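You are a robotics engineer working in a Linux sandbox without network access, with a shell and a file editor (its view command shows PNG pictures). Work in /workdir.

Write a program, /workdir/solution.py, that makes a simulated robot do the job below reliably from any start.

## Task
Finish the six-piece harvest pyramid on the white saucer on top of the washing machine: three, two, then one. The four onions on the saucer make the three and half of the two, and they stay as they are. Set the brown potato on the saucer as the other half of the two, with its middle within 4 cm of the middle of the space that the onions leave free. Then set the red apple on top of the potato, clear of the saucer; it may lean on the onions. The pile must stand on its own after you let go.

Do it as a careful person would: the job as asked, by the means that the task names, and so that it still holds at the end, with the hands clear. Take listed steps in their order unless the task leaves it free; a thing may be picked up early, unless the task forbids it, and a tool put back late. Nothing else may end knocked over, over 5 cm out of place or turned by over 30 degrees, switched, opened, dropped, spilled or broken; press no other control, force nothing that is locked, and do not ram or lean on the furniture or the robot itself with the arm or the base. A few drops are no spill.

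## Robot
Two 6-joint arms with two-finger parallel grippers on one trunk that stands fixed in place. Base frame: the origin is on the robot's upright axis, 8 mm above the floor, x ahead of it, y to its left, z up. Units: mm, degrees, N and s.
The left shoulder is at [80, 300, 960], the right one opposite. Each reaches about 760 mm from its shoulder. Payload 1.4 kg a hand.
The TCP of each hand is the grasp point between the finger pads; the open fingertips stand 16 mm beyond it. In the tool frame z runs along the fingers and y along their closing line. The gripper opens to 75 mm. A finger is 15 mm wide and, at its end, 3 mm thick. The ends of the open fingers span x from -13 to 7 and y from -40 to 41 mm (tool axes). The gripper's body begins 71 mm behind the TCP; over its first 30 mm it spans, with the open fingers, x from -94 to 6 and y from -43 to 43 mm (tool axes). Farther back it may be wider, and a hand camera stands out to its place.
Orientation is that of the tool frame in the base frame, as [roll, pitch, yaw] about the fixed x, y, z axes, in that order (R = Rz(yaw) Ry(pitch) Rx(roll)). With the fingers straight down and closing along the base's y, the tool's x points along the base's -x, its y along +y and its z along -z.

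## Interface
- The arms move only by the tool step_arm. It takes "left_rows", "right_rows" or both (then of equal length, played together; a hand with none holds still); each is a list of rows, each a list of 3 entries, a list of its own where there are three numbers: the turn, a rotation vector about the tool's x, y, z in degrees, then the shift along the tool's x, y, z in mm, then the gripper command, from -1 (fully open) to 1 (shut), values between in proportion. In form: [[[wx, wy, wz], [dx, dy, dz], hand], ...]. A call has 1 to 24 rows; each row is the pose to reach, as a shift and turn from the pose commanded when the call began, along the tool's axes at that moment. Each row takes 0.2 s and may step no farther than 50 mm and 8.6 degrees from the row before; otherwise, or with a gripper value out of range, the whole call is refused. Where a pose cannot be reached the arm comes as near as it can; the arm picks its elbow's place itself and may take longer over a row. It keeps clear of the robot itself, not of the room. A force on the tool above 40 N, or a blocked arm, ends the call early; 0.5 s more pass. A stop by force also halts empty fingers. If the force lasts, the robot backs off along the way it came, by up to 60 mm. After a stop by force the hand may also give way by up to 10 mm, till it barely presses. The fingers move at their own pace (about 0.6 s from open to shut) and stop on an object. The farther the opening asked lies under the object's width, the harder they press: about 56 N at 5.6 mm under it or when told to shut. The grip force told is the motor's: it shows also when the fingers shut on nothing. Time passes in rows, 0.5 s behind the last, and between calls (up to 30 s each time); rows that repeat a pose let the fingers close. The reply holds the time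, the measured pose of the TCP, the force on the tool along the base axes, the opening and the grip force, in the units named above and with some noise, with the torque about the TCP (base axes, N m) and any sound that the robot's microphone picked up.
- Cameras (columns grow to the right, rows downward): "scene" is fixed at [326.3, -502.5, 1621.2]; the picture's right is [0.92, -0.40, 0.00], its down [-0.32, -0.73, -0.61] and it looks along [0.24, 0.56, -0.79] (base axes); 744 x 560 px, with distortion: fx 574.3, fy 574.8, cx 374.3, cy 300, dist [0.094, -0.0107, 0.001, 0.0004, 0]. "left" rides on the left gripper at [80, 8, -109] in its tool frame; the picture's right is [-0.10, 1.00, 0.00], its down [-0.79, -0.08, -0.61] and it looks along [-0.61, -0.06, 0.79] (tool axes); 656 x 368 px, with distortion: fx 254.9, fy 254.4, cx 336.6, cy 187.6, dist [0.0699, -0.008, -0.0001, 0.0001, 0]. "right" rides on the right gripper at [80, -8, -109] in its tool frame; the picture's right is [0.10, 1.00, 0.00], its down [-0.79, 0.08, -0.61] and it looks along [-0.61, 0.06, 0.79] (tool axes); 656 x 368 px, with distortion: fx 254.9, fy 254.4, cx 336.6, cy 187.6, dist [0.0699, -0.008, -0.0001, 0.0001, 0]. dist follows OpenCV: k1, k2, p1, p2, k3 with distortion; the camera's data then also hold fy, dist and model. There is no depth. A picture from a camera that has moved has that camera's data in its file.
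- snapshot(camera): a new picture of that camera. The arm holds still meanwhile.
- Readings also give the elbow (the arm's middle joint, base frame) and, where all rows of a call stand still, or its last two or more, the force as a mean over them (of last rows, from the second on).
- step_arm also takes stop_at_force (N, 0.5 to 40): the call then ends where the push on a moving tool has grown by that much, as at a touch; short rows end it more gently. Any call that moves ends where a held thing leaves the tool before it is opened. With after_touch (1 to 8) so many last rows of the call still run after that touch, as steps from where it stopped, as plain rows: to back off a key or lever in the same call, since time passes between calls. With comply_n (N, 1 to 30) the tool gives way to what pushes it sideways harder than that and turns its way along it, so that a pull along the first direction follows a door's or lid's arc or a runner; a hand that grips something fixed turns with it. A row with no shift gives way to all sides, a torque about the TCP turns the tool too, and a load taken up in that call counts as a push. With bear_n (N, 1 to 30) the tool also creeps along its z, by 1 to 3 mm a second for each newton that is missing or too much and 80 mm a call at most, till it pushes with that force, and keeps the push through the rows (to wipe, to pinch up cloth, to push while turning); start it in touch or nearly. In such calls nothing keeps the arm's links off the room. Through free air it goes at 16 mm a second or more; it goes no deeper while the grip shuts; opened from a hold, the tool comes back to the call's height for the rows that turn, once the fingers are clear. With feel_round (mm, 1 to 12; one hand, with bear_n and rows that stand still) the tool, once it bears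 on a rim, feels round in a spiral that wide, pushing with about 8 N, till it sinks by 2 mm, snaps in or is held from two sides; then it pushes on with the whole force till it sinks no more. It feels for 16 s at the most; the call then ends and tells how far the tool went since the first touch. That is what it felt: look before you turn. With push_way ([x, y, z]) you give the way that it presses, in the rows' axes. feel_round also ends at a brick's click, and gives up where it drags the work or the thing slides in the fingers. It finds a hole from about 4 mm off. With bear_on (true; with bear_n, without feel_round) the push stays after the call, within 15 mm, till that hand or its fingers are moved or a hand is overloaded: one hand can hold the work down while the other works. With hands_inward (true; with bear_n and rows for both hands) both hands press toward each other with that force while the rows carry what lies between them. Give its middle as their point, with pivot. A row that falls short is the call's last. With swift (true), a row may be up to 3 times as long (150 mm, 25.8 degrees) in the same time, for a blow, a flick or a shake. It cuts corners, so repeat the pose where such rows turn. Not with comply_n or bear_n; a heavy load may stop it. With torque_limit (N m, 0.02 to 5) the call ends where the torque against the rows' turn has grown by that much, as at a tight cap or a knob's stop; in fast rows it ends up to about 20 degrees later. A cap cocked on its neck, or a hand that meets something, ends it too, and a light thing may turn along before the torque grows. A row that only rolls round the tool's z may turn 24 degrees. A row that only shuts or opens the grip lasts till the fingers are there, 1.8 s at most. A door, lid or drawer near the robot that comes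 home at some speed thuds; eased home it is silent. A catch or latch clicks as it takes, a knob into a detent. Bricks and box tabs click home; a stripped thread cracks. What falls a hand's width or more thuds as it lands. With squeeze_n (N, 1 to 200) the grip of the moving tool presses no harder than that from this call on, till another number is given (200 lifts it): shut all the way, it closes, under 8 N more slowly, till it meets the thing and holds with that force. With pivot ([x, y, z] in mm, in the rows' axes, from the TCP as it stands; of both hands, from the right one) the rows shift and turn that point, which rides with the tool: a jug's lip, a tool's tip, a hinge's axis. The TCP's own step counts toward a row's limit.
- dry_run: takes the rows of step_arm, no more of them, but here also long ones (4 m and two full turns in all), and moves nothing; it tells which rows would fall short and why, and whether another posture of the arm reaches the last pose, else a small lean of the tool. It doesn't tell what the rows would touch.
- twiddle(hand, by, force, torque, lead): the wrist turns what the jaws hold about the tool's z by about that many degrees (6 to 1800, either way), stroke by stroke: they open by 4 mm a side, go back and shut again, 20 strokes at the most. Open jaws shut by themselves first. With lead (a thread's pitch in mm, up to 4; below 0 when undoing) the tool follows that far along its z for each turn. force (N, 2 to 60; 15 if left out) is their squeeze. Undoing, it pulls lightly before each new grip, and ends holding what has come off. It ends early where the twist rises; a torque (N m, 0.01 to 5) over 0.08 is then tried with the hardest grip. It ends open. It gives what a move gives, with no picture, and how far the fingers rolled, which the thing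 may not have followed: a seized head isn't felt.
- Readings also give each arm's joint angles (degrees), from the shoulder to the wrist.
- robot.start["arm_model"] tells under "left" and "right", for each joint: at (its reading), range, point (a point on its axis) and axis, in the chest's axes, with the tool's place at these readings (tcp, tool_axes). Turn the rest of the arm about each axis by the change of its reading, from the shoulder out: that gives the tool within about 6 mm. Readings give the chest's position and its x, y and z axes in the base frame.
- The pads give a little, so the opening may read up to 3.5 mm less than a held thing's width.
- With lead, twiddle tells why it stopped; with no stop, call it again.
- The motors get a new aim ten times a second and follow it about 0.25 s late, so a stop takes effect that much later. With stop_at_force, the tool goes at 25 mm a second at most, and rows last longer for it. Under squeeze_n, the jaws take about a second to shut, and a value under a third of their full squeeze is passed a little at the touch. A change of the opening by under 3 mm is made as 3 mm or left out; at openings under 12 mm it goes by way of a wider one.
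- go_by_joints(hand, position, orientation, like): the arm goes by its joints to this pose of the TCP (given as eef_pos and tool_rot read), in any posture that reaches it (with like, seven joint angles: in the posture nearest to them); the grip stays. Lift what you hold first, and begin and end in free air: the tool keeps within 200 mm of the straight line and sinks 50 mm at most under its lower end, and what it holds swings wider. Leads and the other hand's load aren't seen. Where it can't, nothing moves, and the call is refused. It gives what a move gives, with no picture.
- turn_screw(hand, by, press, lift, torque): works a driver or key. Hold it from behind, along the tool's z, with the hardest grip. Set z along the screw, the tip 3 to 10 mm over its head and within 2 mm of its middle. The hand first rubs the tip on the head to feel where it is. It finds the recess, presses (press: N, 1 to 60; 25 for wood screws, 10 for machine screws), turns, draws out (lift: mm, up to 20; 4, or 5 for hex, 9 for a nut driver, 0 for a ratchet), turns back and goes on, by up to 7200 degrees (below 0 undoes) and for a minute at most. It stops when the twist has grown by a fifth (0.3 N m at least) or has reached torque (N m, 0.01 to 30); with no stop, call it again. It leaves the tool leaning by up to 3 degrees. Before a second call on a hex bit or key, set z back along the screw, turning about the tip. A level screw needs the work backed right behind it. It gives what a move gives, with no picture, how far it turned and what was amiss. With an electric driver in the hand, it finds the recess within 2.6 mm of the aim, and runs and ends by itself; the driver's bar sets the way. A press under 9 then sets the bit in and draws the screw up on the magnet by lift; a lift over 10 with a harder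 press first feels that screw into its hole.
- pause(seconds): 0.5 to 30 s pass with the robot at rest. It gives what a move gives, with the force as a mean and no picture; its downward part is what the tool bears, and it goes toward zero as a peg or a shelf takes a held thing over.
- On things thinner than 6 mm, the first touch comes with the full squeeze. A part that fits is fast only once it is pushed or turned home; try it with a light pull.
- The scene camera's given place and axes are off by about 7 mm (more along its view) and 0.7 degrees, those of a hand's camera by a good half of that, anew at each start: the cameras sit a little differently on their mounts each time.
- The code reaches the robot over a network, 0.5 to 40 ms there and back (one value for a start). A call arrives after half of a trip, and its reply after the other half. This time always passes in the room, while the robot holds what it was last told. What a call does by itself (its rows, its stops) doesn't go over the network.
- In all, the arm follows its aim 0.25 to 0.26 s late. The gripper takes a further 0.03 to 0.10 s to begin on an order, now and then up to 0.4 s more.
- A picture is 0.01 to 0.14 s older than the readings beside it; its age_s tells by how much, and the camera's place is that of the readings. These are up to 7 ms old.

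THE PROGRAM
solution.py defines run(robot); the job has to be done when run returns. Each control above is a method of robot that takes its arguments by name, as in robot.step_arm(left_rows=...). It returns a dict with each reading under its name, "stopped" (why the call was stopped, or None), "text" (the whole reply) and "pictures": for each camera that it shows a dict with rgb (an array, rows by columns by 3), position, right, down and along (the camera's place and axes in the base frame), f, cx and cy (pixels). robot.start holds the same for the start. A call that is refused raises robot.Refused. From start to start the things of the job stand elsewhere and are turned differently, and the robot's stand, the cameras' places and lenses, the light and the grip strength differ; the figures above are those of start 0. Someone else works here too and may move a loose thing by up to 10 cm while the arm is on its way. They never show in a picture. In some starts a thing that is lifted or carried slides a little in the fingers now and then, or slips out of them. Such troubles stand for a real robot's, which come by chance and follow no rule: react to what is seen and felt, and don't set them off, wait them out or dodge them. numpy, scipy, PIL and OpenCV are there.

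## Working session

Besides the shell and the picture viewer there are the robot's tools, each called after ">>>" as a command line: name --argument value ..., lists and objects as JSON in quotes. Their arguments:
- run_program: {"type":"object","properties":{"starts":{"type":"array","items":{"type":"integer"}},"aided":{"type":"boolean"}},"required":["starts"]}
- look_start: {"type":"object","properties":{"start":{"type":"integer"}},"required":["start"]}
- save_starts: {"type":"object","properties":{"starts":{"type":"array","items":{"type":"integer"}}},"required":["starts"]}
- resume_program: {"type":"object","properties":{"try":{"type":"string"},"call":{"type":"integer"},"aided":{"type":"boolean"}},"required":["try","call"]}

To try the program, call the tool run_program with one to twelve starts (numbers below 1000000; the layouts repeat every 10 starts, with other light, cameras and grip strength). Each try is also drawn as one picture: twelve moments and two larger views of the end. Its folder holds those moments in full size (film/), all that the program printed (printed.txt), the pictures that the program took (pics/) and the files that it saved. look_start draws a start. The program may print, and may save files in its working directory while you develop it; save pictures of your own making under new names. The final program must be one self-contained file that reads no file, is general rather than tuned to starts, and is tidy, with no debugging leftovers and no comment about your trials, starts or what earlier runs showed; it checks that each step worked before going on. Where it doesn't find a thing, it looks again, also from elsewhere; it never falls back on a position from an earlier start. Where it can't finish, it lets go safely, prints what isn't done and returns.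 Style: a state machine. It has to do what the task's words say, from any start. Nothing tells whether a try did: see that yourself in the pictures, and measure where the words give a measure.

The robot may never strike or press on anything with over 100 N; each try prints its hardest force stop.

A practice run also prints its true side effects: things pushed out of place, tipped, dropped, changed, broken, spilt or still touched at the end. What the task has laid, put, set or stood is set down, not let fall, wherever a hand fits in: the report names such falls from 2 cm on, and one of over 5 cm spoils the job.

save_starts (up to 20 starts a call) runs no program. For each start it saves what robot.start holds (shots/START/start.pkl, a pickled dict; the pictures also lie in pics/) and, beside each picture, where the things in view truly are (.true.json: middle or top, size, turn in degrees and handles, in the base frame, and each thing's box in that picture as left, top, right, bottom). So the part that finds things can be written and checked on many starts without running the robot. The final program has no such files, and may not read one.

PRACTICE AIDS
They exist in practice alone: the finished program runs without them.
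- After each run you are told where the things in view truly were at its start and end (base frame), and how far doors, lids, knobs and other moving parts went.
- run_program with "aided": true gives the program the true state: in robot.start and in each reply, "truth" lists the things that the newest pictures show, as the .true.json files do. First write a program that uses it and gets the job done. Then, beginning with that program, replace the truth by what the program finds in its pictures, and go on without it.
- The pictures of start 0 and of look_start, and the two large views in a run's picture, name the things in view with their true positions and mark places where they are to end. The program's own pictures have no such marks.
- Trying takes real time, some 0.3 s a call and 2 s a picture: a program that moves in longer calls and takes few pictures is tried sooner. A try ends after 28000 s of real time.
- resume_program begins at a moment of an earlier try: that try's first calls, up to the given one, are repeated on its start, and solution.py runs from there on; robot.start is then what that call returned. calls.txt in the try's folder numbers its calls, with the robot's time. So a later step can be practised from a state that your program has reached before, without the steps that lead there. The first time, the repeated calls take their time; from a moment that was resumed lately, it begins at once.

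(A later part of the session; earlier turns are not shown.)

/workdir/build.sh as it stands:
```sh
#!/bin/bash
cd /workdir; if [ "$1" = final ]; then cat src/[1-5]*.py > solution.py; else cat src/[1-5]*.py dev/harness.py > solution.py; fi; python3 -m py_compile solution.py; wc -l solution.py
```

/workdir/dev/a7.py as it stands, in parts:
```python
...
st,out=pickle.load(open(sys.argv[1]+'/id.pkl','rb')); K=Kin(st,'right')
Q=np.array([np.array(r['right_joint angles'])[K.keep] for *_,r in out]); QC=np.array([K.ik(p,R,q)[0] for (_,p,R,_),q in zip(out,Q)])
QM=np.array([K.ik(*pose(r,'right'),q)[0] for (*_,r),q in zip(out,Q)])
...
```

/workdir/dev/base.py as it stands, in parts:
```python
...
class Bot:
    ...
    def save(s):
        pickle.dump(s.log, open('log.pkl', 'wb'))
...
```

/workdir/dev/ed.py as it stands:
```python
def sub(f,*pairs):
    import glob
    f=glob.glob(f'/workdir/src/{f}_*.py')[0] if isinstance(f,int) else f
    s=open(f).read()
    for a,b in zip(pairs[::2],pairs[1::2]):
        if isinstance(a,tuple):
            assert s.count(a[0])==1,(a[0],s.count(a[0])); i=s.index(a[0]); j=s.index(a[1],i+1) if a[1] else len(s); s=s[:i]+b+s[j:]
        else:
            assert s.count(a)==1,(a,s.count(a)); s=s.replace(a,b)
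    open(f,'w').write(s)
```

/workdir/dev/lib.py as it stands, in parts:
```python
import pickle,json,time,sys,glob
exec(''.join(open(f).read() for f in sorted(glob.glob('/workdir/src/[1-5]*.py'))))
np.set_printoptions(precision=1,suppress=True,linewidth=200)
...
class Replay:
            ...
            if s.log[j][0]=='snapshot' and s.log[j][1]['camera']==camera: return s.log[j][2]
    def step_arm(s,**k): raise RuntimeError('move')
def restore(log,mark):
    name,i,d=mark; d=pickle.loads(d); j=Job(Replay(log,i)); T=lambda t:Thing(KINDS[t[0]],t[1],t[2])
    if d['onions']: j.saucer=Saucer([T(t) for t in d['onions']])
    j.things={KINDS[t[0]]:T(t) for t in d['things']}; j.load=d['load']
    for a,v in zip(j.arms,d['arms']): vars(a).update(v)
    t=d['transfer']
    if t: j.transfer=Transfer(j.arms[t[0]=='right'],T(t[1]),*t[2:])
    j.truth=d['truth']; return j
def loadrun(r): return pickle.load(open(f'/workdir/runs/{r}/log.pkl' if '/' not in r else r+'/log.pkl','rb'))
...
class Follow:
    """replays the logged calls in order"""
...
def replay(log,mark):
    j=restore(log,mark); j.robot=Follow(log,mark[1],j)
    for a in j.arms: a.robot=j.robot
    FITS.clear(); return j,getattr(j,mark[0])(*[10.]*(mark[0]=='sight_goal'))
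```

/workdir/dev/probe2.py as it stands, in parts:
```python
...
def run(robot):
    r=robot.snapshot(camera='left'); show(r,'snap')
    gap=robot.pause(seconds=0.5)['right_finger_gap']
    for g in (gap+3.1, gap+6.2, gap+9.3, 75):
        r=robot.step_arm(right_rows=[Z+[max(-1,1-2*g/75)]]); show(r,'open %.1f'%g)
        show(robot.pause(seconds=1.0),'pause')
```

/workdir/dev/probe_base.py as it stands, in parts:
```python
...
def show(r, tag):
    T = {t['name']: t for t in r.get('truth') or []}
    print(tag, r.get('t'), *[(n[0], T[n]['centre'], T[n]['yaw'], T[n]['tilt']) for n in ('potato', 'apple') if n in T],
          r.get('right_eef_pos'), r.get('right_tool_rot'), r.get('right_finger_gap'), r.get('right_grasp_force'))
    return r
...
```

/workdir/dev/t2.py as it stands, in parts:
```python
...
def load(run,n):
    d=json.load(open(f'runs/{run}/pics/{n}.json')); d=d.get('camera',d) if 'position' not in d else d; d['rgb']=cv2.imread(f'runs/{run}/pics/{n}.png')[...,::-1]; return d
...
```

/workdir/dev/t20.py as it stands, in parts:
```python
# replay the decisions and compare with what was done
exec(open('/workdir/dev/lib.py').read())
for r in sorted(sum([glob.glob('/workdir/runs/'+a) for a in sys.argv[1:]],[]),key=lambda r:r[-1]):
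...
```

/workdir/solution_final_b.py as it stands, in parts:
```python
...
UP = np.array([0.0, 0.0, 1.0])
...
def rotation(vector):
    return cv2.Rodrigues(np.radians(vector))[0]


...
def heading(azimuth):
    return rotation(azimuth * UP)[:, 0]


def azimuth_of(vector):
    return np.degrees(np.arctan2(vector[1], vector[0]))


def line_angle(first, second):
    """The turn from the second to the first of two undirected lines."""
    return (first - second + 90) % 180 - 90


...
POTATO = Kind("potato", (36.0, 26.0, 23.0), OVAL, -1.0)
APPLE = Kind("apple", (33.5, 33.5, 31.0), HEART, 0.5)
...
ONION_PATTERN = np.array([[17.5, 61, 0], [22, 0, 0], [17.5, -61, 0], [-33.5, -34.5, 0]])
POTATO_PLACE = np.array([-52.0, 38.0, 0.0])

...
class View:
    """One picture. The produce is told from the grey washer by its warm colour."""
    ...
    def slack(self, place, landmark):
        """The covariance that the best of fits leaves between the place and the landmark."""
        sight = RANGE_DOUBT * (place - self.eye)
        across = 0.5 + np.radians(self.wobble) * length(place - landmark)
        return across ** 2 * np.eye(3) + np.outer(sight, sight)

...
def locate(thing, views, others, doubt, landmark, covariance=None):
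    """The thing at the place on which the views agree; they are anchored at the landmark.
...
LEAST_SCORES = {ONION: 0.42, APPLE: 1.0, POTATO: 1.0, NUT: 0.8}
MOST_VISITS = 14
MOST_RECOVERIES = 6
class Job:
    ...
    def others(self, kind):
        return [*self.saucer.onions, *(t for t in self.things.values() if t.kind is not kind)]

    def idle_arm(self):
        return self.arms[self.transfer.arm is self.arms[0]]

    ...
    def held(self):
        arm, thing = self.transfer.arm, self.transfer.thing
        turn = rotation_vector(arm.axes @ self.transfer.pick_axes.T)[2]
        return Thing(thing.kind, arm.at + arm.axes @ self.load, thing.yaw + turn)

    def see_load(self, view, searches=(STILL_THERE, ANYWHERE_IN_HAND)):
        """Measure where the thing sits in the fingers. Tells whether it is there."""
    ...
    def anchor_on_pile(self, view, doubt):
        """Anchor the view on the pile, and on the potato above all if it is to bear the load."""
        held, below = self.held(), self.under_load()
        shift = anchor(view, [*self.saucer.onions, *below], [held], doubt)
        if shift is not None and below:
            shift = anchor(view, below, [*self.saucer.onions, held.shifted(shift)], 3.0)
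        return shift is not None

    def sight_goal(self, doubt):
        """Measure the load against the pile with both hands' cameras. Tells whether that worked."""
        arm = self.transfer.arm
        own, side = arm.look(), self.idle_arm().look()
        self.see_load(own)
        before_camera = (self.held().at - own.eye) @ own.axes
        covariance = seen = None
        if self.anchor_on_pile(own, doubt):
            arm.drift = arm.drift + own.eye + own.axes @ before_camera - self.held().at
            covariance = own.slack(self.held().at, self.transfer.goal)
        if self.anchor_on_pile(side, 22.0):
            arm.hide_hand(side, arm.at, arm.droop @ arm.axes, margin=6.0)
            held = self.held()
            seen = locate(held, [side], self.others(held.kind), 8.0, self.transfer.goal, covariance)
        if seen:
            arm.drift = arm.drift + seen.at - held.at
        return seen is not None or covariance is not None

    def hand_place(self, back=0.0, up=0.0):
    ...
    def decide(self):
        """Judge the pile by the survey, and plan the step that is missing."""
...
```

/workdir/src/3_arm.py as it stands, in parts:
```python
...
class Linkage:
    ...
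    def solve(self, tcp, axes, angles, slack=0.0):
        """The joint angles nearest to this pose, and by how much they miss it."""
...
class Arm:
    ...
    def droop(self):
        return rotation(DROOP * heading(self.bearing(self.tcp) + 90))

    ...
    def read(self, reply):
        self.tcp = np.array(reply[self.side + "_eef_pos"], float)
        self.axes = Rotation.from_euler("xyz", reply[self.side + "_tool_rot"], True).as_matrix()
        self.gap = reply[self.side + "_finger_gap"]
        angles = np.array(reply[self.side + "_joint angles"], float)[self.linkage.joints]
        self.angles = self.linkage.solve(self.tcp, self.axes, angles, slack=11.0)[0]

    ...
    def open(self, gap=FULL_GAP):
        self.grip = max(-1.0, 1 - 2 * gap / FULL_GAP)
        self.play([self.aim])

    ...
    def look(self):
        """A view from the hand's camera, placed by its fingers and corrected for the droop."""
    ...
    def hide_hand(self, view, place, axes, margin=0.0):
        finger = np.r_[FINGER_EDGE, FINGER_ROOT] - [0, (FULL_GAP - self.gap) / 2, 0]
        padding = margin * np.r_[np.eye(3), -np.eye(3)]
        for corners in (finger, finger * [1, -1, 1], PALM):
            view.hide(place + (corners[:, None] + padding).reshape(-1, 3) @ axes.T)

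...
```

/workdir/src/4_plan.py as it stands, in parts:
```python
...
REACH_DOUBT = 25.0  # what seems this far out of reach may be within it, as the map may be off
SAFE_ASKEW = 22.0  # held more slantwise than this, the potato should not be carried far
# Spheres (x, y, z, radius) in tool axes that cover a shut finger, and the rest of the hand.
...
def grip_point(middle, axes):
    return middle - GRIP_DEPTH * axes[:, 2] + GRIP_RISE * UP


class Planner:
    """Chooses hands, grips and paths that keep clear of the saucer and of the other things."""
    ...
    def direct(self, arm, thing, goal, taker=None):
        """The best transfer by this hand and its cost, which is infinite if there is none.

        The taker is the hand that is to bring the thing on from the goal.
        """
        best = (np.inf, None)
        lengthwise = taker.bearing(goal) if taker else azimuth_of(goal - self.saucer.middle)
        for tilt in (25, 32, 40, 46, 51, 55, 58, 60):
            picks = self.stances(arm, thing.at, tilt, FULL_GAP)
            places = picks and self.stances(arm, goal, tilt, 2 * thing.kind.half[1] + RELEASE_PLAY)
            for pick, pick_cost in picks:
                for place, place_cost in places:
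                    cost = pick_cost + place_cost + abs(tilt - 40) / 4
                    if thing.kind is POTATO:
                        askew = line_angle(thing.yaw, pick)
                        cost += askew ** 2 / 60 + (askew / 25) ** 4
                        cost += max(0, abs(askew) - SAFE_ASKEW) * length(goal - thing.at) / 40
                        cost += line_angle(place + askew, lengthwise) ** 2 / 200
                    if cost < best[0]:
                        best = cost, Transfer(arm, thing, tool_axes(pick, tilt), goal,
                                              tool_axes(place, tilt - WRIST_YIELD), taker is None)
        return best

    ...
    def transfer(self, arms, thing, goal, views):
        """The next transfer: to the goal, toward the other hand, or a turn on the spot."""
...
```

View /workdir/pics/a.png

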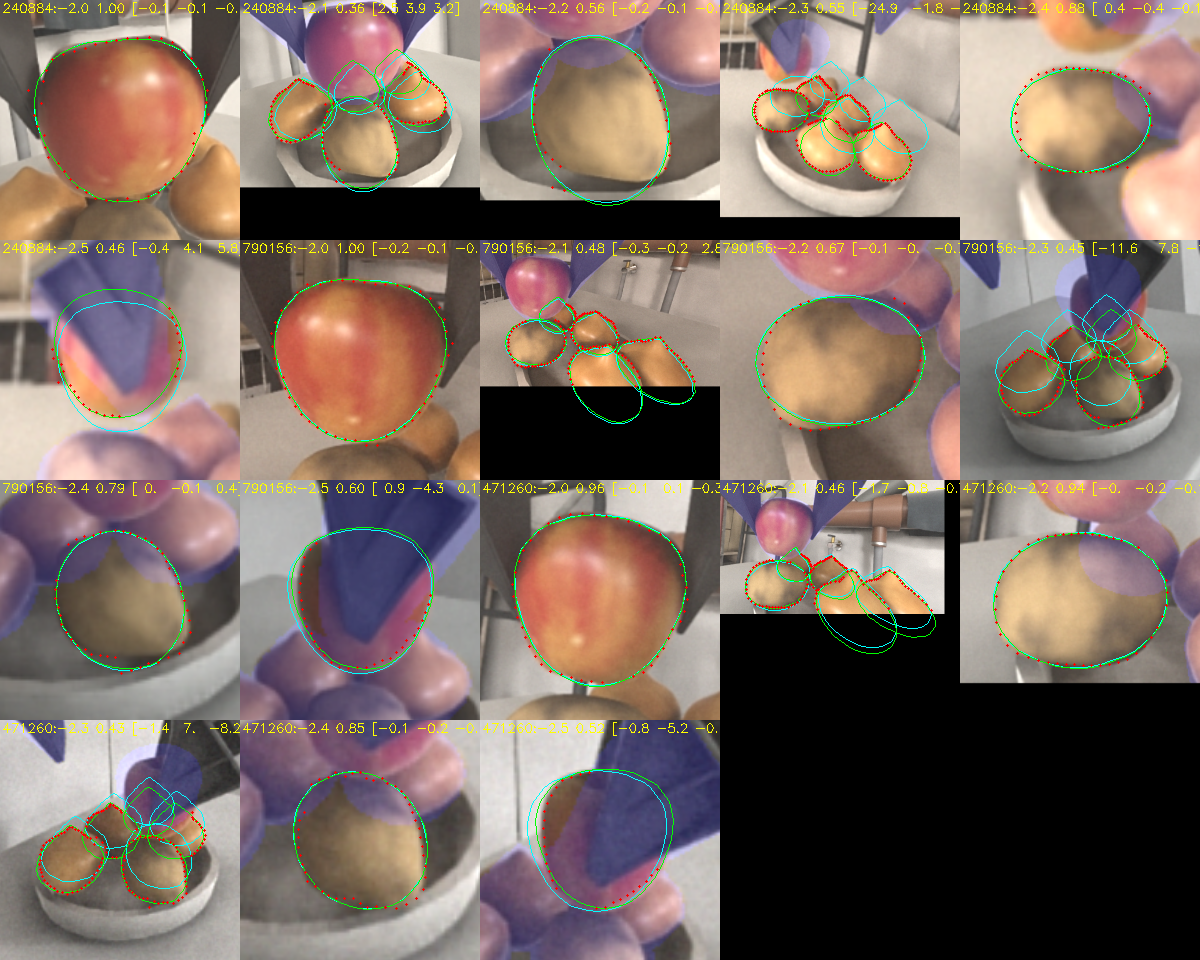

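```bash
cd /workdir && nproc && cat > dev/t23.py <<'E'
# collect sightings at the last hover of the apple
exec(open('dev/lib.py').read())
S=[]
for run in sorted(sum((glob.glob('runs/'+a+'*') for a in sys.argv[1:]),[])):
    try: log,marks=loadrun(run)
    except Exception: continue
    for k,(n,i,d) in enumerate(marks):
        if n!='sight_goal' or k+1>=len(marks) or marks[k+1][0]!='lower': continue
        j=restore(log,marks[k])
        if j.transfer.thing.kind is not APPLE or 'apple' not in j.truth: continue
        T=pickle.loads(marks[k+1][2])['truth']
        if T['apple']['tilt']>20 or T['potato']['tilt']>20: continue
        st={a:b for a,b in log[0][2].items() if a!='pictures'}
        S.append((run,[('start',{},st)]+log[i:i+2],(n,1,d),T))
pickle.dump(S,open('dev/sights.pkl','wb')); print(len(S))
E
python3 dev/t23.py 015 018 020 021 022 025 027 029 041
cat > dev/t24.py <<'E'
exec(open('dev/lib.py').read())
View.fit=_f; View.edges=_e
S=pickle.load(open('dev/sights.pkl','rb'))
def one(s):
    run,log,mark,T=s
    j=restore(log,mark); j.robot=Follow(log,1,j)
    for a in j.arms: a.robot=j.robot
    t=j.transfer; arm=t.arm; H=rotation(azimuth_of(t.place_axes[:,2])*UP)
    true=np.array(T['apple']['centre'])-T['potato']['centre']; P=j.things[POTATO]
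    err=lambda at:(at-P.at-true)@H
    own,side=arm.look(),j.idle_arm().look(); j.see_load(own)
    bc=(j.held().at-own.eye)@own.axes
    j.anchor_on_pile(own,4.0); arm.drift=arm.drift+own.eye+own.axes@bc-j.held().at; cov=own.slack(j.held().at,t.goal)
    e1=err(j.held().at)
    j.anchor_on_pile(side,22.0); arm.hide_hand(side,arm.at,arm.droop@arm.axes,margin=6.0); held=j.held()
    a=locate(held,[side],j.others(APPLE),8.0,t.goal); b=locate(held,[side],j.others(APPLE),8.0,t.goal,cov)
    return np.r_[e1,err((a or held).at),err((b or held).at),(T['potato']['yaw']-azimuth_of(H[:,0])+180)%360-180,line_angle(P.yaw,T['potato']['yaw']),arm.outward,np.degrees(np.arccos(-t.pick_axes[2,2])),(T['apple']['yaw']-azimuth_of(H[:,0])+180)%360-180]
if __name__=='__main__':
    D=np.array([one(s) for s in S]); np.save('dev/D.npy',D)
    for i in np.lexsort((D[:,9],D[:,11])): print(S[i][0][14:].rjust(6),D[i,:3],D[i,3:6],D[i,6:9],D[i,9:].round())
    print(D.mean(0)[:9]); print(D.std(0)[:9])
E
time python3 dev/t24.py
```

```text
2
43
    77 [ 2.4 -0.7 -0.1] [ 1.7 -0.6 -2.8] [ 1.9 -0.5 -0.6] [-105.   10.   -1.   40.  165.]
    52 [ 2.2  0.4 -3.3] [ 5.6 -1.9  0.2] [ 3.6  0.2 -2.6] [-75.   0.  -1.  51.  -4.]
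    82 [ 4.6  1.  -4.4] [ 5.4 -0.7  1.4] [ 3.   0.7 -3. ] [-75.   9.  -1.  51.  -6.]
    92 [ 2.4  1.  -3.3] [ 4.3 -0.1  1.2] [ 2.4  0.7 -2.3] [-75.   9.  -1.  55.  -7.]
    76 [ 6.7  0.  -3.1] [ 5.5 -1.  -3.4] [ 5.6 -0.  -2.8] [-74.  -8.  -1.  40. 123.]
318442 [ 3.6  2.5 -4.1] [ 7.1 -0.7  1.4] [ 5.8  2.  -2.7] [-74.  10.  -1.  51.  -5.]
    72 [ 1.4  0.4 -2.8] [ 7.7  0.9 -1.5] [ 6.9  0.4 -3.2] [-74.  -4.  -1.  51. -10.]
    70 [ 6.9  3.1 -1.3] [ 4.6  1.9 -1.8] [ 4.7  2.9 -1.3] [-73.  10.  -1.  60. 111.]
    73 [ 3.6 -1.6 -2. ] [ 4.  -3.   0.2] [ 3.3 -1.8 -1.3] [-72.   3.  -1.  40. -10.]
471260 [ 7.8  3.2 -1. ] [ 3.7  1.8 -2.4] [ 3.8  2.8 -1.3] [-72.   9.  -1.  60. 112.]
471260 [ 7.6  3.1 -4.4] [ 4.2  0.4 -4.2] [ 4.5  2.7 -4.2] [-72.   9.  -1.  60. 112.]
501976 [ 6.6  1.4 -2.9] [ 8.1 -1.5 -2.6] [ 7.9  1.3 -3. ] [-69.   3.  -1.  40. 128.]
    62 [ 5.7  2.6 -4.5] [ 6.1  0.5 -0.8] [ 5.7  2.2 -3.6] [-68.   5.  -1.  51.  -5.]
    68 [ 9.8  1.3 -1. ] [ 8.9 -1.2  2.3] [ 8.5  1.  -0.3] [-65.   2.  -1.  60.  95.]
790156 [ 8.3 -0.1 -3.3] [ 7.1 -2.8 -3.4] [ 7.2 -0.3 -2.8] [-64. -14.  -1.  40. 120.]
662013 [ 2.8 -2.  -3.8] [ 4.3 -4.  -1.3] [ 3.1 -2.2 -3.2] [-64.  -7.  -1.  40. -14.]
    83 [ 4.5  1.3 -3.3] [ 5.1 -0.6 -0.1] [ 3.4  1.  -2.3] [-63.  -6.  -1.  40. -12.]
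    86 [ 7.2 -0.4 -1.1] [ 8.1 -3.  -2.9] [ 8.3 -0.3 -1.6] [-58.   3.  -1.  40. 121.]
908275 [-3.2 -0.7 -1.9] [ 0.8 -0.5 -2.2] [ 0.6 -0.5 -2.2] [123.  -4.  -1.  55.  27.]
444147 [-1.9  1.4 -1.8] [ 1.5  1.2 -3.8] [ 1.5  1.6 -3.2] [124.   6.  -1.  40. 161.]
185337 [ 1.7  0.5 -1. ] [ 2.9 -0.6 -2.3] [ 2.9  0.5 -1.6] [124.  16.  -1.  40. 165.]
    55 [-1.3  0.8 -0.9] [ 1.3 -0.7 -0.4] [ 1.3  0.7 -0.8] [125.   5.  -1.  55.  28.]
    79 [-0.2  0.6 -2.1] [ 2.4 -0.9 -2.4] [ 2.1  0.8 -2.4] [129.  -2.  -1.  46. 135.]
937509 [-0.2  4.3 -2.7] [ 3.8  3.  -1.4] [ 2.8  4.4 -2.7] [129.  -6.  -1.  46. 134.]
    75 [ 1.1 -1.5 -2.8] [ 3.  -3.  -1.6] [ 2.9 -1.7 -2.5] [129.   0.  -1.  55.  23.]
    89 [ 2.7  6.7 -4.1] [ 1.6  3.4 -3. ] [ 1.4  6.4 -3.4] [131. -18.  -1.  46. 136.]
    77 [-3.8 -0.7  0.8] [-2.2 -0.4 -4.8] [-1.7 -0.2 -1.4] [133.  -4.  -1.  40. 165.]
    89 [ 5.   2.9 -5.2] [ 0.7 -0.1 -1.2] [ 0.9  2.4 -3.6] [138. -10.  -1.  46. 136.]
652987 [-1.7 -1.  -0. ] [-1.3 -0.9 -4.6] [-0.8 -0.6 -1.4] [140.  -1.  -1.  40. 165.]
    87 [-4.2  1.4 -0.1] [-0.   1.1 -1. ] [-0.2  1.6 -1.2] [144.  -3.  -1.  40. 166.]
    71 [-0.2 -0.5 -3.6] [ 0.5  1.5 -0.4] [ 1.7 -0.3 -2.8] [-24.  12.   1.  60.  14.]
 89598 [ 3.3  2.9 -2.9] [ 3.7  5.  -1.9] [ 3.5  3.1 -2.7] [-22.  18.   1.  58. 153.]
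    78 [ 2.4  2.1 -2.4] [ 3.5  4.1 -1.2] [ 3.5  2.2 -2.1] [-22.   9.   1.  60. 151.]
 89598 [ 4.5  3.2 -3.9] [ 3.4  6.2 -2.5] [ 3.2  3.5 -3.6] [-21.  10.   1.  58. 151.]
604728 [-0.1  2.8 -2.7] [ 0.6  4.8 -1.5] [ 0.5  2.9 -2.5] [-19.  10.   1.  60. 154.]
    80 [ 1.   0.8 -2.3] [ 2.2  2.6 -1.1] [ 2.1  1.  -1.9] [-16.  -4.   1.  55. 175.]
553901 [-0.2  0.8 -2.6] [ 1.8  1.5 -2.1] [ 1.7  0.8 -2.5] [-15.  -7.   1.  60.  14.]
    50 [ 1.3  2.9 -3.9] [ 2.8  5.2 -1. ] [ 3.1  3.2 -3.2] [ -15.   -5.    1.   55. -180.]
    60 [-0.8  1.3 -4.1] [ 2.2  3.5 -1.4] [ 2.1  1.6 -3.4] [ -6.   5.   1.  55. 170.]
    61 [ 0.5  0.5 -3.6] [ 2.7  1.2 -2.7] [ 2.7  0.6 -3.3] [-3. -9.  1. 60. 13.]
983354 [ 8.   1.1 -4.8] [ 5.   2.7 -4.5] [ 5.   1.4 -4.3] [  8.  -1.   1.  46. 135.]
    64 [ 3.3  2.3 -3.9] [ 2.   4.5 -1.4] [ 2.   2.7 -2.8] [ 12.  -1.   1.  46. 153.]
240884 [ 8.3  1.7 -5.7] [7.  5.1 0.2] [ 7.4  2.3 -4.2] [ 13.  -7.   1.  46. 145.]
[ 2.8  1.2 -2.7  3.6  0.8 -1.7  3.3  1.2 -2.5]
[3.5 1.7 1.5 2.6 2.5 1.6 2.4 1.7 1. ]
real	0m36.210s
user	0m35.670s
sys	0m0.736s
```

```bash
cd /workdir && cat > dev/t25.py <<'E'
import sys
src=open('dev/t24.py').read().replace("if __name__=='__main__':","if 0:")
lib=open('dev/lib.py').read().replace("sorted(glob.glob('/workdir/src/[1-5]*.py'))))","sorted(glob.glob('/workdir/src/[1-5]*.py')))"+''.join('.replace(%r,%r)'%tuple(a.split('=>')) for a in sys.argv[1:])+")")
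for a in sys.argv[1:]: src=src.replace(*a.split('=>'))
exec(lib); exec(src.replace("exec(open('dev/lib.py').read())",""))
D=np.array([one(s) for s in S])
# take out the offset that is fixed to the potato
out=[]
for c in (0,3,6):
    z=D[:,c]+1j*D[:,c+1]; A=np.c_[np.ones(len(D)),np.exp(1j*np.radians(D[:,9]))]
    x=np.linalg.lstsq(A,z,rcond=None)[0]; r=z-A@x
    out.append(f"bias {x[0]:.1f} pot {x[1]:.1f} sd {r.real.std():.1f},{r.imag.std():.1f} z {D[:,c+2].mean():.1f}")
print(sys.argv[1:],*out,sep=' | ')
E
export OMP_NUM_THREADS=1
(python3 dev/t25.py; python3 dev/t25.py '(29.0, 29.0, 26.0)=>(30.0, 30.0, 27.0)'; python3 dev/t25.py 'margin=6.0=>margin=10.0'; python3 dev/t25.py 'wobble=2.5=>wobble=1.5' ) & (python3 dev/t25.py '(36.0, 26.0, 23.0)=>(36.0, 26.5, 24.5)'; python3 dev/t25.py '(33.5, 33.5, 31.0)=>(32.7, 32.7, 31.0)'; python3 dev/t25.py 'margin=6.0=>margin=3.0'; python3 dev/t25.py 'wobble=2.5=>wobble=4' ); wait
```

```text
[] | bias 2.1+1.1j pot 1.1+1.8j sd 2.9,1.8 z -2.7 | bias 2.8+0.5j pot 1.1+2.1j sd 2.0,2.0 z -1.7 | bias 2.8+1.1j pot 0.9+1.3j sd 1.9,1.6 z -2.5
['(36.0, 26.0, 23.0)=>(36.0, 26.5, 24.5)'] | bias 1.7+0.8j pot 1.2+1.5j sd 2.8,1.8 z -1.8 | bias 2.9+0.4j pot 1.2+2.0j sd 2.1,2.0 z -1.3 | bias 2.7+0.8j pot 0.9+1.2j sd 2.1,1.7 z -1.8
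['(29.0, 29.0, 26.0)=>(30.0, 30.0, 27.0)'] | bias 1.8+1.5j pot 0.8+1.9j sd 3.1,1.9 z -2.6 | bias 2.8+0.8j pot 1.0+2.0j sd 2.1,1.9 z -0.9 | bias 2.6+1.6j pot 0.8+1.2j sd 2.0,1.7 z -2.2
['(33.5, 33.5, 31.0)=>(32.7, 32.7, 31.0)'] | bias 2.0+1.1j pot 1.1+1.8j sd 2.8,1.8 z -2.7 | bias 2.9+0.7j pot 1.2+2.1j sd 2.2,1.9 z -1.6 | bias 2.8+1.1j pot 0.9+1.4j sd 2.0,1.6 z -2.6
['margin=6.0=>margin=3.0'] | bias 2.1+1.1j pot 1.1+1.8j sd 2.9,1.8 z -2.7 | bias 3.1+0.2j pot 0.9+2.1j sd 2.1,2.1 z -1.8 | bias 3.1+1.1j pot 0.8+1.4j sd 2.0,1.7 z -2.5
['margin=6.0=>margin=10.0'] | bias 2.1+1.1j pot 1.1+1.8j sd 2.9,1.8 z -2.7 | bias 2.6+0.8j pot 1.2+1.6j sd 2.3,1.8 z -1.8 | bias 2.6+1.2j pot 0.9+1.0j sd 2.1,1.6 z -2.6
['wobble=2.5=>wobble=4'] | bias 2.4+1.1j pot 0.9+1.7j sd 2.9,1.7 z -2.8 | bias 2.8+0.4j pot 0.9+2.0j sd 2.2,1.9 z -1.9 | bias 2.9+1.1j pot 0.7+1.2j sd 2.1,1.5 z -2.5
['wobble=2.5=>wobble=1.5'] | bias 1.7+0.8j pot 1.2+2.1j sd 2.9,1.9 z -2.6 | bias 2.9+0.4j pot 1.2+2.4j sd 2.1,2.2 z -1.4 | bias 2.8+0.9j pot 1.0+1.5j sd 2.0,1.8 z -2.5
```

```bash
cd /workdir && python3 - <<'E'
import numpy as np
D=np.load('dev/D.npy')
for c in (0,3,6):
    z=D[:,c]+1j*D[:,c+1]; A=np.c_[np.ones(len(D)),np.exp(1j*np.radians(D[:,9])),np.exp(1j*np.radians(D[:,13]))]
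    x=np.linalg.lstsq(A,z,rcond=None)[0]; r=z-A@x
    print(x.round(1),r.real.std().round(1),r.imag.std().round(1))
E
grep -n -B8 -A3 Setback runs/041_start471260/out.txt | cut -c1-200
```

```text
[ 1.6+0.9j  0.9+2.j  -0.3-1.2j] 2.6 1.9
[2.4+0.1j 0.8+2.2j 0.3-1.4j] 1.9 1.7
[2.5+0.8j 0.6+1.3j 0.2-1.j ] 1.8 1.5
10-[41 t46] release drift [-13.9  -4.1 -10.1] load [ 4.8 -0.2  7.5] gap 75.0 q3 70  TRUE p [-55.  37.  51.] y-38 t0 a [  70. -233.   31.] y121 t0
11-[46 t53] survey 3 saucer [669.8  42.6 883.8] apple [  69.5 -226.9   31.4] y0 potato [-53.8  34.4  49.2] y151 nut [117.5 159.2  14.6] y0  TRUE p [-55.  37.  51.] y-38 t0 a [  70. -233.   31.] y121 t
12-[46 t53] plan right apple tilt 60 az 10 -> 34 [616.  77. 959.] True
13-[52 t64] approach drift [-17.3  -9.6   3.3] load [ 4.8 -0.2  7.5] gap 75.0 q3 62  TRUE p [-55.  37.  51.] y-38 t0 a [  70. -233.   31.] y121 t0
14-[56 t68] grasp drift [-17.3  -9.6   3.3] load [2.3 0.6 4.7] gap 62.7 q3 36  TRUE p [-55.  37.  51.] y-38 t0 a [  70. -234.   31.] y121 t0
15-[59 t74] carry drift [-17.3  -9.6   3.3] load [2.3 0.6 4.7] gap 62.7 q3 46  TRUE p [-55.  37.  51.] y-38 t0 a [-74.  11. 136.] y146 t1
16-[63 t77]   sight True [-16.7 -22.4  71.9] ERR [ 2.3  5.6 -1.1] drift [ -9.5 -15.5  -4.1] load [2.3 0.7 4.6]
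17-[67 t80]   sight True [-2.4 -2.5 62.7] ERR [ 1.6  4.5 -1.3] drift [-10.3 -17.5  -5.6] load [2.2 0.7 4.5]
18:Setback: a move ended early (the hand does not get to its place)
19-[71 t85] recover drift [-10.3 -17.5  -5.6] load [2.2 0.7 4.5] gap 62.7 q3 30  TRUE p [-55.  37.  51.] y-38 t0 a [-60.  33. 106.] y146 t1
20-[74 t87] carry drift [-10.3 -17.5  -5.6] load [2.2 0.7 4.5] gap 62.7 q3 45  TRUE p [-55.  37.  51.] y-38 t0 a [-82.  18. 138.] y146 t1
21-[78 t89]   sight True [-25.3 -13.2  78. ] ERR [ 2.7  5.8 -2. ] drift [ -9.3 -13.4  -6.1] load [2.4 0.6 4.5]
```

```bash
cd /workdir && cat dev/t6.py; python3 dev/t6.py 041_start471260 59 96 apple | cut -c1-230; sed -n '21,30p' runs/041_start471260/out.txt | cut -c1-200
```

```text
exec(open('dev/lib.py').read())
log,marks=loadrun(sys.argv[1]); 
for i in range(int(sys.argv[2]),int(sys.argv[3])):
    n,kw,r=log[i]
    T={t['name']:t for t in r.get('truth',[])}
    print(i,n[:4],*[f"{k[:3]}{k[-1]} {np.array(t['centre']).astype(int).tolist()} y{t['yaw']:.0f} t{t['tilt']}" for k,t in T.items() if any(s in k for s in sys.argv[4:])])
59 snap appe [614, 64, 985] y146 t1
60 step appe [614, 64, 985] y146 t1
61 step appe [614, 62, 973] y146 t1
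62 snap appe [614, 62, 973] y146 t1
63 snap appe [614, 62, 973] y146 t1
64 step appe [629, 80, 966] y146 t1
65 step appe [629, 83, 964] y146 t1
66 snap appe [629, 83, 964] y146 t1
67 snap appe [629, 83, 964] y146 t1
68 step appe [629, 86, 965] y146 t1
69 step appe [628, 86, 963] y146 t1
70 step appe [628, 85, 980] y146 t0
71 step appe [628, 86, 955] y146 t1
72 step appe [617, 80, 993] y146 t1
73 step appe [606, 71, 987] y146 t1
74 snap appe [606, 71, 987] y146 t1
75 step appe [606, 71, 987] y146 t1
76 step appe [605, 71, 980] y146 t2
77 snap appe [605, 71, 980] y146 t2
78 snap appe [605, 71, 980] y146 t2
79 step appe [626, 83, 962] y146 t2
80 snap appe [626, 83, 963] y146 t2
81 snap appe [626, 83, 965] y146 t2
82 step appe [632, 85, 968] y146 t0
83 step appe [624, 80, 965] y146 t2
84 step appe [634, 85, 974] y146 t1
85 step appe [635, 85, 954] y147 t0
86 step appe [630, 82, 961] y147 t1
87 step appe [632, 84, 965] y147 t0
88 step appe [632, 83, 961] y147 t0
89 step appe [633, 85, 954] y147 t0
90 step appe [630, 81, 955] y147 t1
91 step appe [632, 82, 954] y147 t1
92 step appe [635, 84, 954] y147 t1
93 step appe [635, 84, 954] y147 t1
94 step appe [630, 82, 954] y147 t1
95 step appe [632, 84, 954] y147 t0
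[78 t89]   sight True [-25.3 -13.2  78. ] ERR [ 2.7  5.8 -2. ] drift [ -9.3 -13.4  -6.1] load [2.4 0.6 4.5]
[81 t91]   sight True [-4.8 -2.2 60.8] ERR [ 2.2  4.8 -4.2] drift [-12.4 -13.6  -7.6] load [2.7 0.8 4.6]
[98 t105]   touch True [ 0.9  1.  -6. ]
[100 t105]   sight True [ 0.1 -1.7 51.5] ERR [ 1.1  4.3 -2.5] drift [-13.1 -16.3  -4.8] load [2.1 0.8 4.2]
[100 t105] lower drift [-13.1 -16.3  -4.8] load [2.1 0.8 4.2] gap 62.3 q3 31  TRUE p [-54.  38.  51.] y-38 t0 a [-55.  32. 105.] y147 t0
[103 t110] release drift [-13.1 -16.3  -4.8] load [2.1 0.8 4.2] gap 75.0 q3 62  TRUE p [-54.  38.  51.] y-38 t0 a [-54.  32. 105.] y147 t0
[108 t116] survey 3 saucer [669.3  41.9 884.4] potato [-51.8  36.   48.2] y151 apple [-50.8  31.5 102.3] y-0 nut [117.3 156.8  15.3] y-0  TRUE p [-54.  38.  51.] y-38 t0 a [-54.  32. 105.] y147 t0 [-4
The pyramid stands, and the hands are clear.
```

```bash
cd /workdir && cat dev/t20.py; for f in runs/0{18,19,2,41}*/out.txt; do echo -n "$(basename $(dirname $f) | sed 's/_start/:/') "; grep -E ' lower | grasp ' $f | sed -E 's/.*\] (l|g)(ower|rasp).* q3 ([0-9]+).*/\1\3/' | tr '\n' ' '; echo; done | awk '{n=$1; print substr(n,length(n)), $0}' | sort | grep -E '^[0148]'; python3 - <<'E'
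exec(open('/workdir/dev/lib.py').read())
log,marks=loadrun('041_start471260')
for i in list(range(64,73))+list(range(79,99)):
    n,kw,r=log[i]
    if n=='step_arm' and 'right_rows' in kw:
        A=Rotation.from_euler('xyz',r['right_tool_rot'],True).as_matrix()
        print(i,r['t'],len(kw['right_rows']),A@kw['right_rows'][-1][1],np.array(kw['right_rows'][-1][0]),r['right_eef_pos'],r['right_tool_rot'][1],r['right_joint angles'][1:5], r['text'][:80].split('t: ')[0].replace('\n',' '))
E
```

```text
# replay the decisions and compare with what was done
exec(open('/workdir/dev/lib.py').read())
for r in sorted(sum([glob.glob('/workdir/runs/'+a) for a in sys.argv[1:]],[]),key=lambda r:r[-1]):
    log,marks=loadrun(r); o=[]
    for k,m in enumerate(marks[:-2]):
        if m[0]=='survey' and marks[k+2][0]=='approach':
            j,_=replay(log,m); t0=time.time(); j.decide(); t=j.transfer; old=pickle.loads(marks[k+2][2])['transfer']
            f=lambda side,pa,pl,fin:f"{side[0]}{np.degrees(np.arccos(-pa[2,2])):.0f}/{azimuth_of(pa[:,2]):.0f}>{azimuth_of(pl[:,2]):.0f}{'' if fin else '*'}"
            a,b=f(t.arm.side,t.pick_axes,t.place_axes,t.final),f(old[0],old[2],old[4],old[5])
            o.append(f"{t.thing.kind.name[0]} {a}"+('' if a==b else f' (was {b})')+f' {time.time()-t0:.1f}s')
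    print(r.split('/')[-1],' | '.join(o))
0 018:70 g115 l61 g36 l41 
0 019:100 g119 l68 g35 l104 g103 l73 
0 020:80 g119 l69 g34 l108 g95 l68 
0 023:731840 g114 l57 g38 l109 g99 l74 
0 041:471260 g116 l58 g36 l31 
1 018:71 g108 l63 g70 l85 g96 l66 
1 019:101 g107 l62 g65 l85 g99 l71 
1 021:81 g109 g109 l69 g73 g62 l69 
1 023:208451 g108 l63 g70 l85 g97 l68 
1 041:553901 g109 l64 g72 l85 g97 l63 
4 018:64 g61 l68 g31 l113 g79 l73 
4 019:104 g70 l81 g30 l112 g79 l77 
4 021:94 g62 g57 l65 g33 l114 g79 l75 
4 023:410694 g67 l77 g26 l110 g77 l70 
4 027:983354 g73 l86 
4 029:983354 g72 l85 g27 l111 g77 l73 
4 041:240884 g64 l75 g27 l109 g78 l67 
8 018:78 g33 l69 g50 l89 g90 l68 
8 019:108 g68 l78 g94 l62 
8 023:143208 g56 l69 g92 l57 
8 027:89598 g34 l71 g50 l88 g86 l69 
8 029:89598 g36 l70 g51 l86 g95 l67 
8 041:604728 g28 l67 g47 l83 g99 l68 
64 79.2 3 [14.7 21.3 -1.8] [-0.1 -0.6  0.1] [622.3, 86.6, 979.2] 58.9 [62.6, 0.0, 27.6, 31.0] 
65 80.0 1 [-0.1  2.8  0.7] [-0.1 -0.3  0.1] [622.0, 89.9, 977.5] 59.0 [63.4, 0.0, 26.4, 31.2] 
68 81.7 1 [ 0.4  2.3 -1.8] [-0.7 -0.4 -0.4] [622.7, 92.2, 979.4] 59.6 [63.5, 0.0, 26.2, 30.6] 
69 82.6 1 [-0.3 -1.3 15.7] [ 0.1 -1.2 -0. ] [621.5, 92.2, 977.2] 59.3 [63.0, 0.0, 27.4, 30.3] 
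70 83.6 1 [ 1.  -2.5  6.9] [ 0.7 -0.3  0.1] [623.1, 89.6, 994.5] 60.6 [62.7, 0.0, 24.9, 31.8] 
71 84.8 3 [ -2.2   1.9 -34.1] [-0.8  2.5 -0.1] [621.5, 91.8, 967.6] 58.8 [62.8, 0.0, 29.7, 28.7] 
72 86.1 4 [-11.1  -7.6  59.8] [-0.  -1.9  0. ] [611.7, 85.1, 1008.7] 59.1 [60.6, 0.0, 24.6, 35.7] 
79 91.0 3 [ 25.    8.4 -23.5] [ 0.4  0.4 -0.1] [621.9, 86.4, 978.1] 58.6 [62.5, 0.0, 27.8, 31.0] 
82 92.9 2 [4.2 1.9 6.9] [-0.2 -1.8  0.5] [627.6, 88.9, 982.4] 60.3 [63.7, 0.0, 25.7, 30.3] 
83 93.7 1 [-6.  -3.8  2.8] [-0.2  1.3 -0. ] [619.9, 83.3, 979.3] 58.1 [61.8, 0.0, 28.5, 31.7] 
84 94.4 1 [ 7.3  8.5 -8.7] [ 0.4 -1.5 -0.1] [628.3, 90.0, 987.5] 61.1 [63.4, 0.0, 25.7, 29.8] 
85 95.3 1 [-1.5 -1.3 -2.3] [ 0. -0. -0.] [628.0, 91.4, 968.6] 60.1 [63.4, 0.0, 29.3, 27.3] 
86 96.0 1 [-1.8 -6.4 -5. ] [-0.1  2.2 -0.2] [625.1, 86.3, 974.0] 59.1 [62.6, 0.0, 29.0, 29.3] 
87 96.9 1 [ 1.4  2.1 -2.6] [-0. -0.  0.] [627.4, 87.8, 976.9] 59.7 [63.7, 0.0, 26.5, 30.2] 
88 97.7 1 [-0.6  0.9 -2.4] [-0.  0.  0.] [627.2, 87.2, 973.7] 59.4 [63.9, 0.0, 26.7, 30.1] 
89 98.5 1 [-3.3  3.9 -2.8] [-0.4  0.4 -0.3] [626.8, 91.6, 967.2] 59.3 [64.4, 0.0, 27.2, 29.1] 
90 99.2 1 [ 0.9 -8.1 -9.1] [1.  1.5 0.2] [625.7, 85.8, 966.7] 58.1 [64.7, 0.0, 25.8, 31.5] 
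91 100.0 1 [ 1.   2.8 -2.5] [-0. -0.  0.] [627.6, 87.4, 966.6] 58.5 [66.1, 0.0, 23.2, 32.3] 
92 100.7 1 [-0.9  1.2 -2.5] [-0.  0.  0.] [629.6, 90.3, 966.9] 59.3 [65.9, 0.0, 24.2, 30.6] 
93 101.5 1 [-3.2 -1.9 -2.7] [-0. -0. -0.] [628.1, 89.2, 965.2] 59.8 [62.7, 0.0, 31.3, 26.2] 
94 102.2 1 [-0.6  1.6  4.3] [-0.9  0.2  0.4] [623.5, 87.3, 965.2] 58.4 [62.7, 0.0, 30.2, 28.8] 
95 102.9 1 [ 3.   1.1 -2.6] [ 0. -0. -0.] [627.0, 88.4, 965.9] 58.6 [64.9, 0.0, 25.9, 30.6] 
96 103.7 1 [-0.3  0.2 -2.5] [-0.  0.  0.] [627.8, 91.2, 966.4] 59.2 [65.3, 0.0, 25.4, 30.1] 
97 104.4 1 [-1.3 -2.8 -2.6] [-0. -0.  0.] [628.8, 89.9, 966.1] 60.0 [62.9, 0.0, 30.8, 26.3] 
98 105.2 1 [2.2 1.7 6. ] [ 0.  -0.9  0. ] [627.6, 89.6, 965.3] 59.6 [63.0, 0.0, 30.5, 26.9] 
```

```bash
cd /workdir && python3 - <<'E'
exec(open('dev/ed.py').read())
sub(4,'cost = pick_cost + place_cost + abs','cost = pick_cost + 2 * place_cost + abs')
E
cat > dev/t26.py <<'E'
exec(open('/workdir/dev/lib.py').read())
_d=Planner.direct
def direct(s,arm,thing,goal,taker=None):
    c,t=_d(s,arm,thing,goal,taker)
    if t:
        q=[arm.linkage.solve(grip_point(p,a)-arm.drift,a,arm.linkage.home)[0][2] for p,a in ((thing.at,t.pick_axes),(goal,t.place_axes))]
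        print(f" {arm.side[0]}{'*' if taker else ''} {c:.0f} (q {q[0]:.0f},{q[1]:.0f})",end='')
    return c,t
Planner.direct=direct
for r in sys.argv[1:]:
    log,marks=loadrun(r)
    for k,m in enumerate(marks[:-2]):
        if m[0]=='survey' and marks[k+2][0]=='approach' and pickle.loads(marks[k+2][2])['transfer'][1][0]=='apple':
            j,_=replay(log,m); print(r,end=''); j.decide(); print()
E
export OMP_NUM_THREADS=1
python3 dev/t26.py 041_start471260 018_start70 019_start100 020_start80 023_start731840 019_start108 023_start143208 > /tmp/a.txt & python3 dev/t20.py '041*' '023*' | sed -E 's/ [0-9.]+s//g'; wait; cat /tmp/a.txt
```

```text
041_start471260 p l46/-12>-30 | a r60/10>35* (was r60/10>34)
023_start731840 p l51/-25>-27 (was l46/-25>-27) | a r60/11>36* (was r60/11>33*) | a l55/-32>-19
041_start553901 p l55/-11>-19 | a r51/12>30* | a l60/-31>-19
023_start208451 p l55/-9>-25 | a r51/15>32* | a l60/-29>-18
041_start318442 p l55/-55>-21 | a r51/6>33
023_start99172 p l55/-54>-20 | a r51/7>34
041_start662013 p l40/-48>-23 | a r40/16>41
023_start564023 p l40/-38>-22 | a r40/15>42
041_start240884 p l46/38>-18 | a r60/15>31* | a l46/-35>-18
023_start410694 p l46/37>-20 (was l46/37>-28) | a r60/14>29* | a l46/-35>-19
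041_start908275 p l46/-3>-29 | a r55/1>29
023_start877315 p l46/-1>-28 | a r55/3>31 (was r51/3>31)
041_start790156 p l40/13>-35 | a r40/2>36
023_start35566 p l40/4>-36 | a r40/2>37
041_start185337 p l55/30>-26* (was l55/30>-34*) | p l51/-19>-37 | a r40/-3>22
023_start652987 p l55/29>-27* (was l55/29>-36) | p l46/1>-36 | a r40/-10>23
041_start604728 p l55/2>-25 | a r60/12>31* | a l60/-29>-17
023_start143208 p l40/-2>-25 | a r60/10>35 (was r58/10>35)
041_start937509 p l40/52>-27 | a r46/22>41
023_start920439 p l40/51>-27 | a r46/23>41
041_start471260 r 33 (q 52,48) r* 14 (q 52,110) l 5 (q 105,67) r* 14 (q 52,112) l 5 (q 99,67)
018_start70 r 49 (q 48,44) r* 19 (q 48,108) l 5 (q 105,65) r* 19 (q 48,111) l 5 (q 98,65)
019_start100 r 132 (q 33,27) r* 46 (q 33,104) l 5 (q 105,65) r* 46 (q 33,106) l 5 (q 98,65)
019_start100 l 5 (q 101,65) r 109 (q 101,27)
020_start80 r 143 (q 30,27) r* 53 (q 30,106) l 6 (q 100,69) r* 53 (q 30,104) l 6 (q 107,69)
020_start80 r 142 (q 30,27) r* 53 (q 30,106) l 6 (q 100,69) r* 53 (q 30,104) l 6 (q 107,69)
020_start80 l 6 (q 98,68) r 139 (q 104,27)
023_start731840 r 88 (q 37,36) r* 37 (q 37,109) l 5 (q 98,66) r* 37 (q 37,106) l 5 (q 105,66)
023_start731840 l 5 (q 97,66) r 74 (q 107,30)
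019_start108 r 12 (q 92,56)
023_start143208 r 6 (q 101,66)
```

```bash
cd /workdir && python3 - <<'E'
exec(open('dev/ed.py').read())
sub(4,'''                    cost = pick_cost + 2 * place_cost + abs(tilt - 40) / 4''','''                    cost = pick_cost + PLACING_WEIGHT * place_cost + abs(tilt - 40) / 4''',
 'SAFE_ASKEW = 22.0','PLACING_WEIGHT = 2.0  # setting down needs more room and a steadier arm than picking up\nSAFE_ASKEW = 22.0')
sub(2,'[-52.0, 38.0, 0.0]','[-53.0, 39.0, 0.0]')
sub(5,'''            arm.drift = arm.drift + seen.at - held.at
        return seen''','''            arm.drift = arm.drift + seen.at - held.at
        arm.drift = arm.drift - SIGHT_LEAD * heading(azimuth_of(arm.axes[:, 2]))
        return seen''','MOST_VISITS = 14','SIGHT_LEAD = 2.0  # the load is seen this much farther ahead than it is\nMOST_VISITS = 14')
E
awk 'length>100' src/*.py; ./build.sh
```

```text
1097 solution.pyTraceback (most recent call last):
  File "<stdin>", line 4, in <module>
  File "<string>", line 9, in sub
AssertionError: ('[-52.0, 38.0, 0.0]', 0)
```

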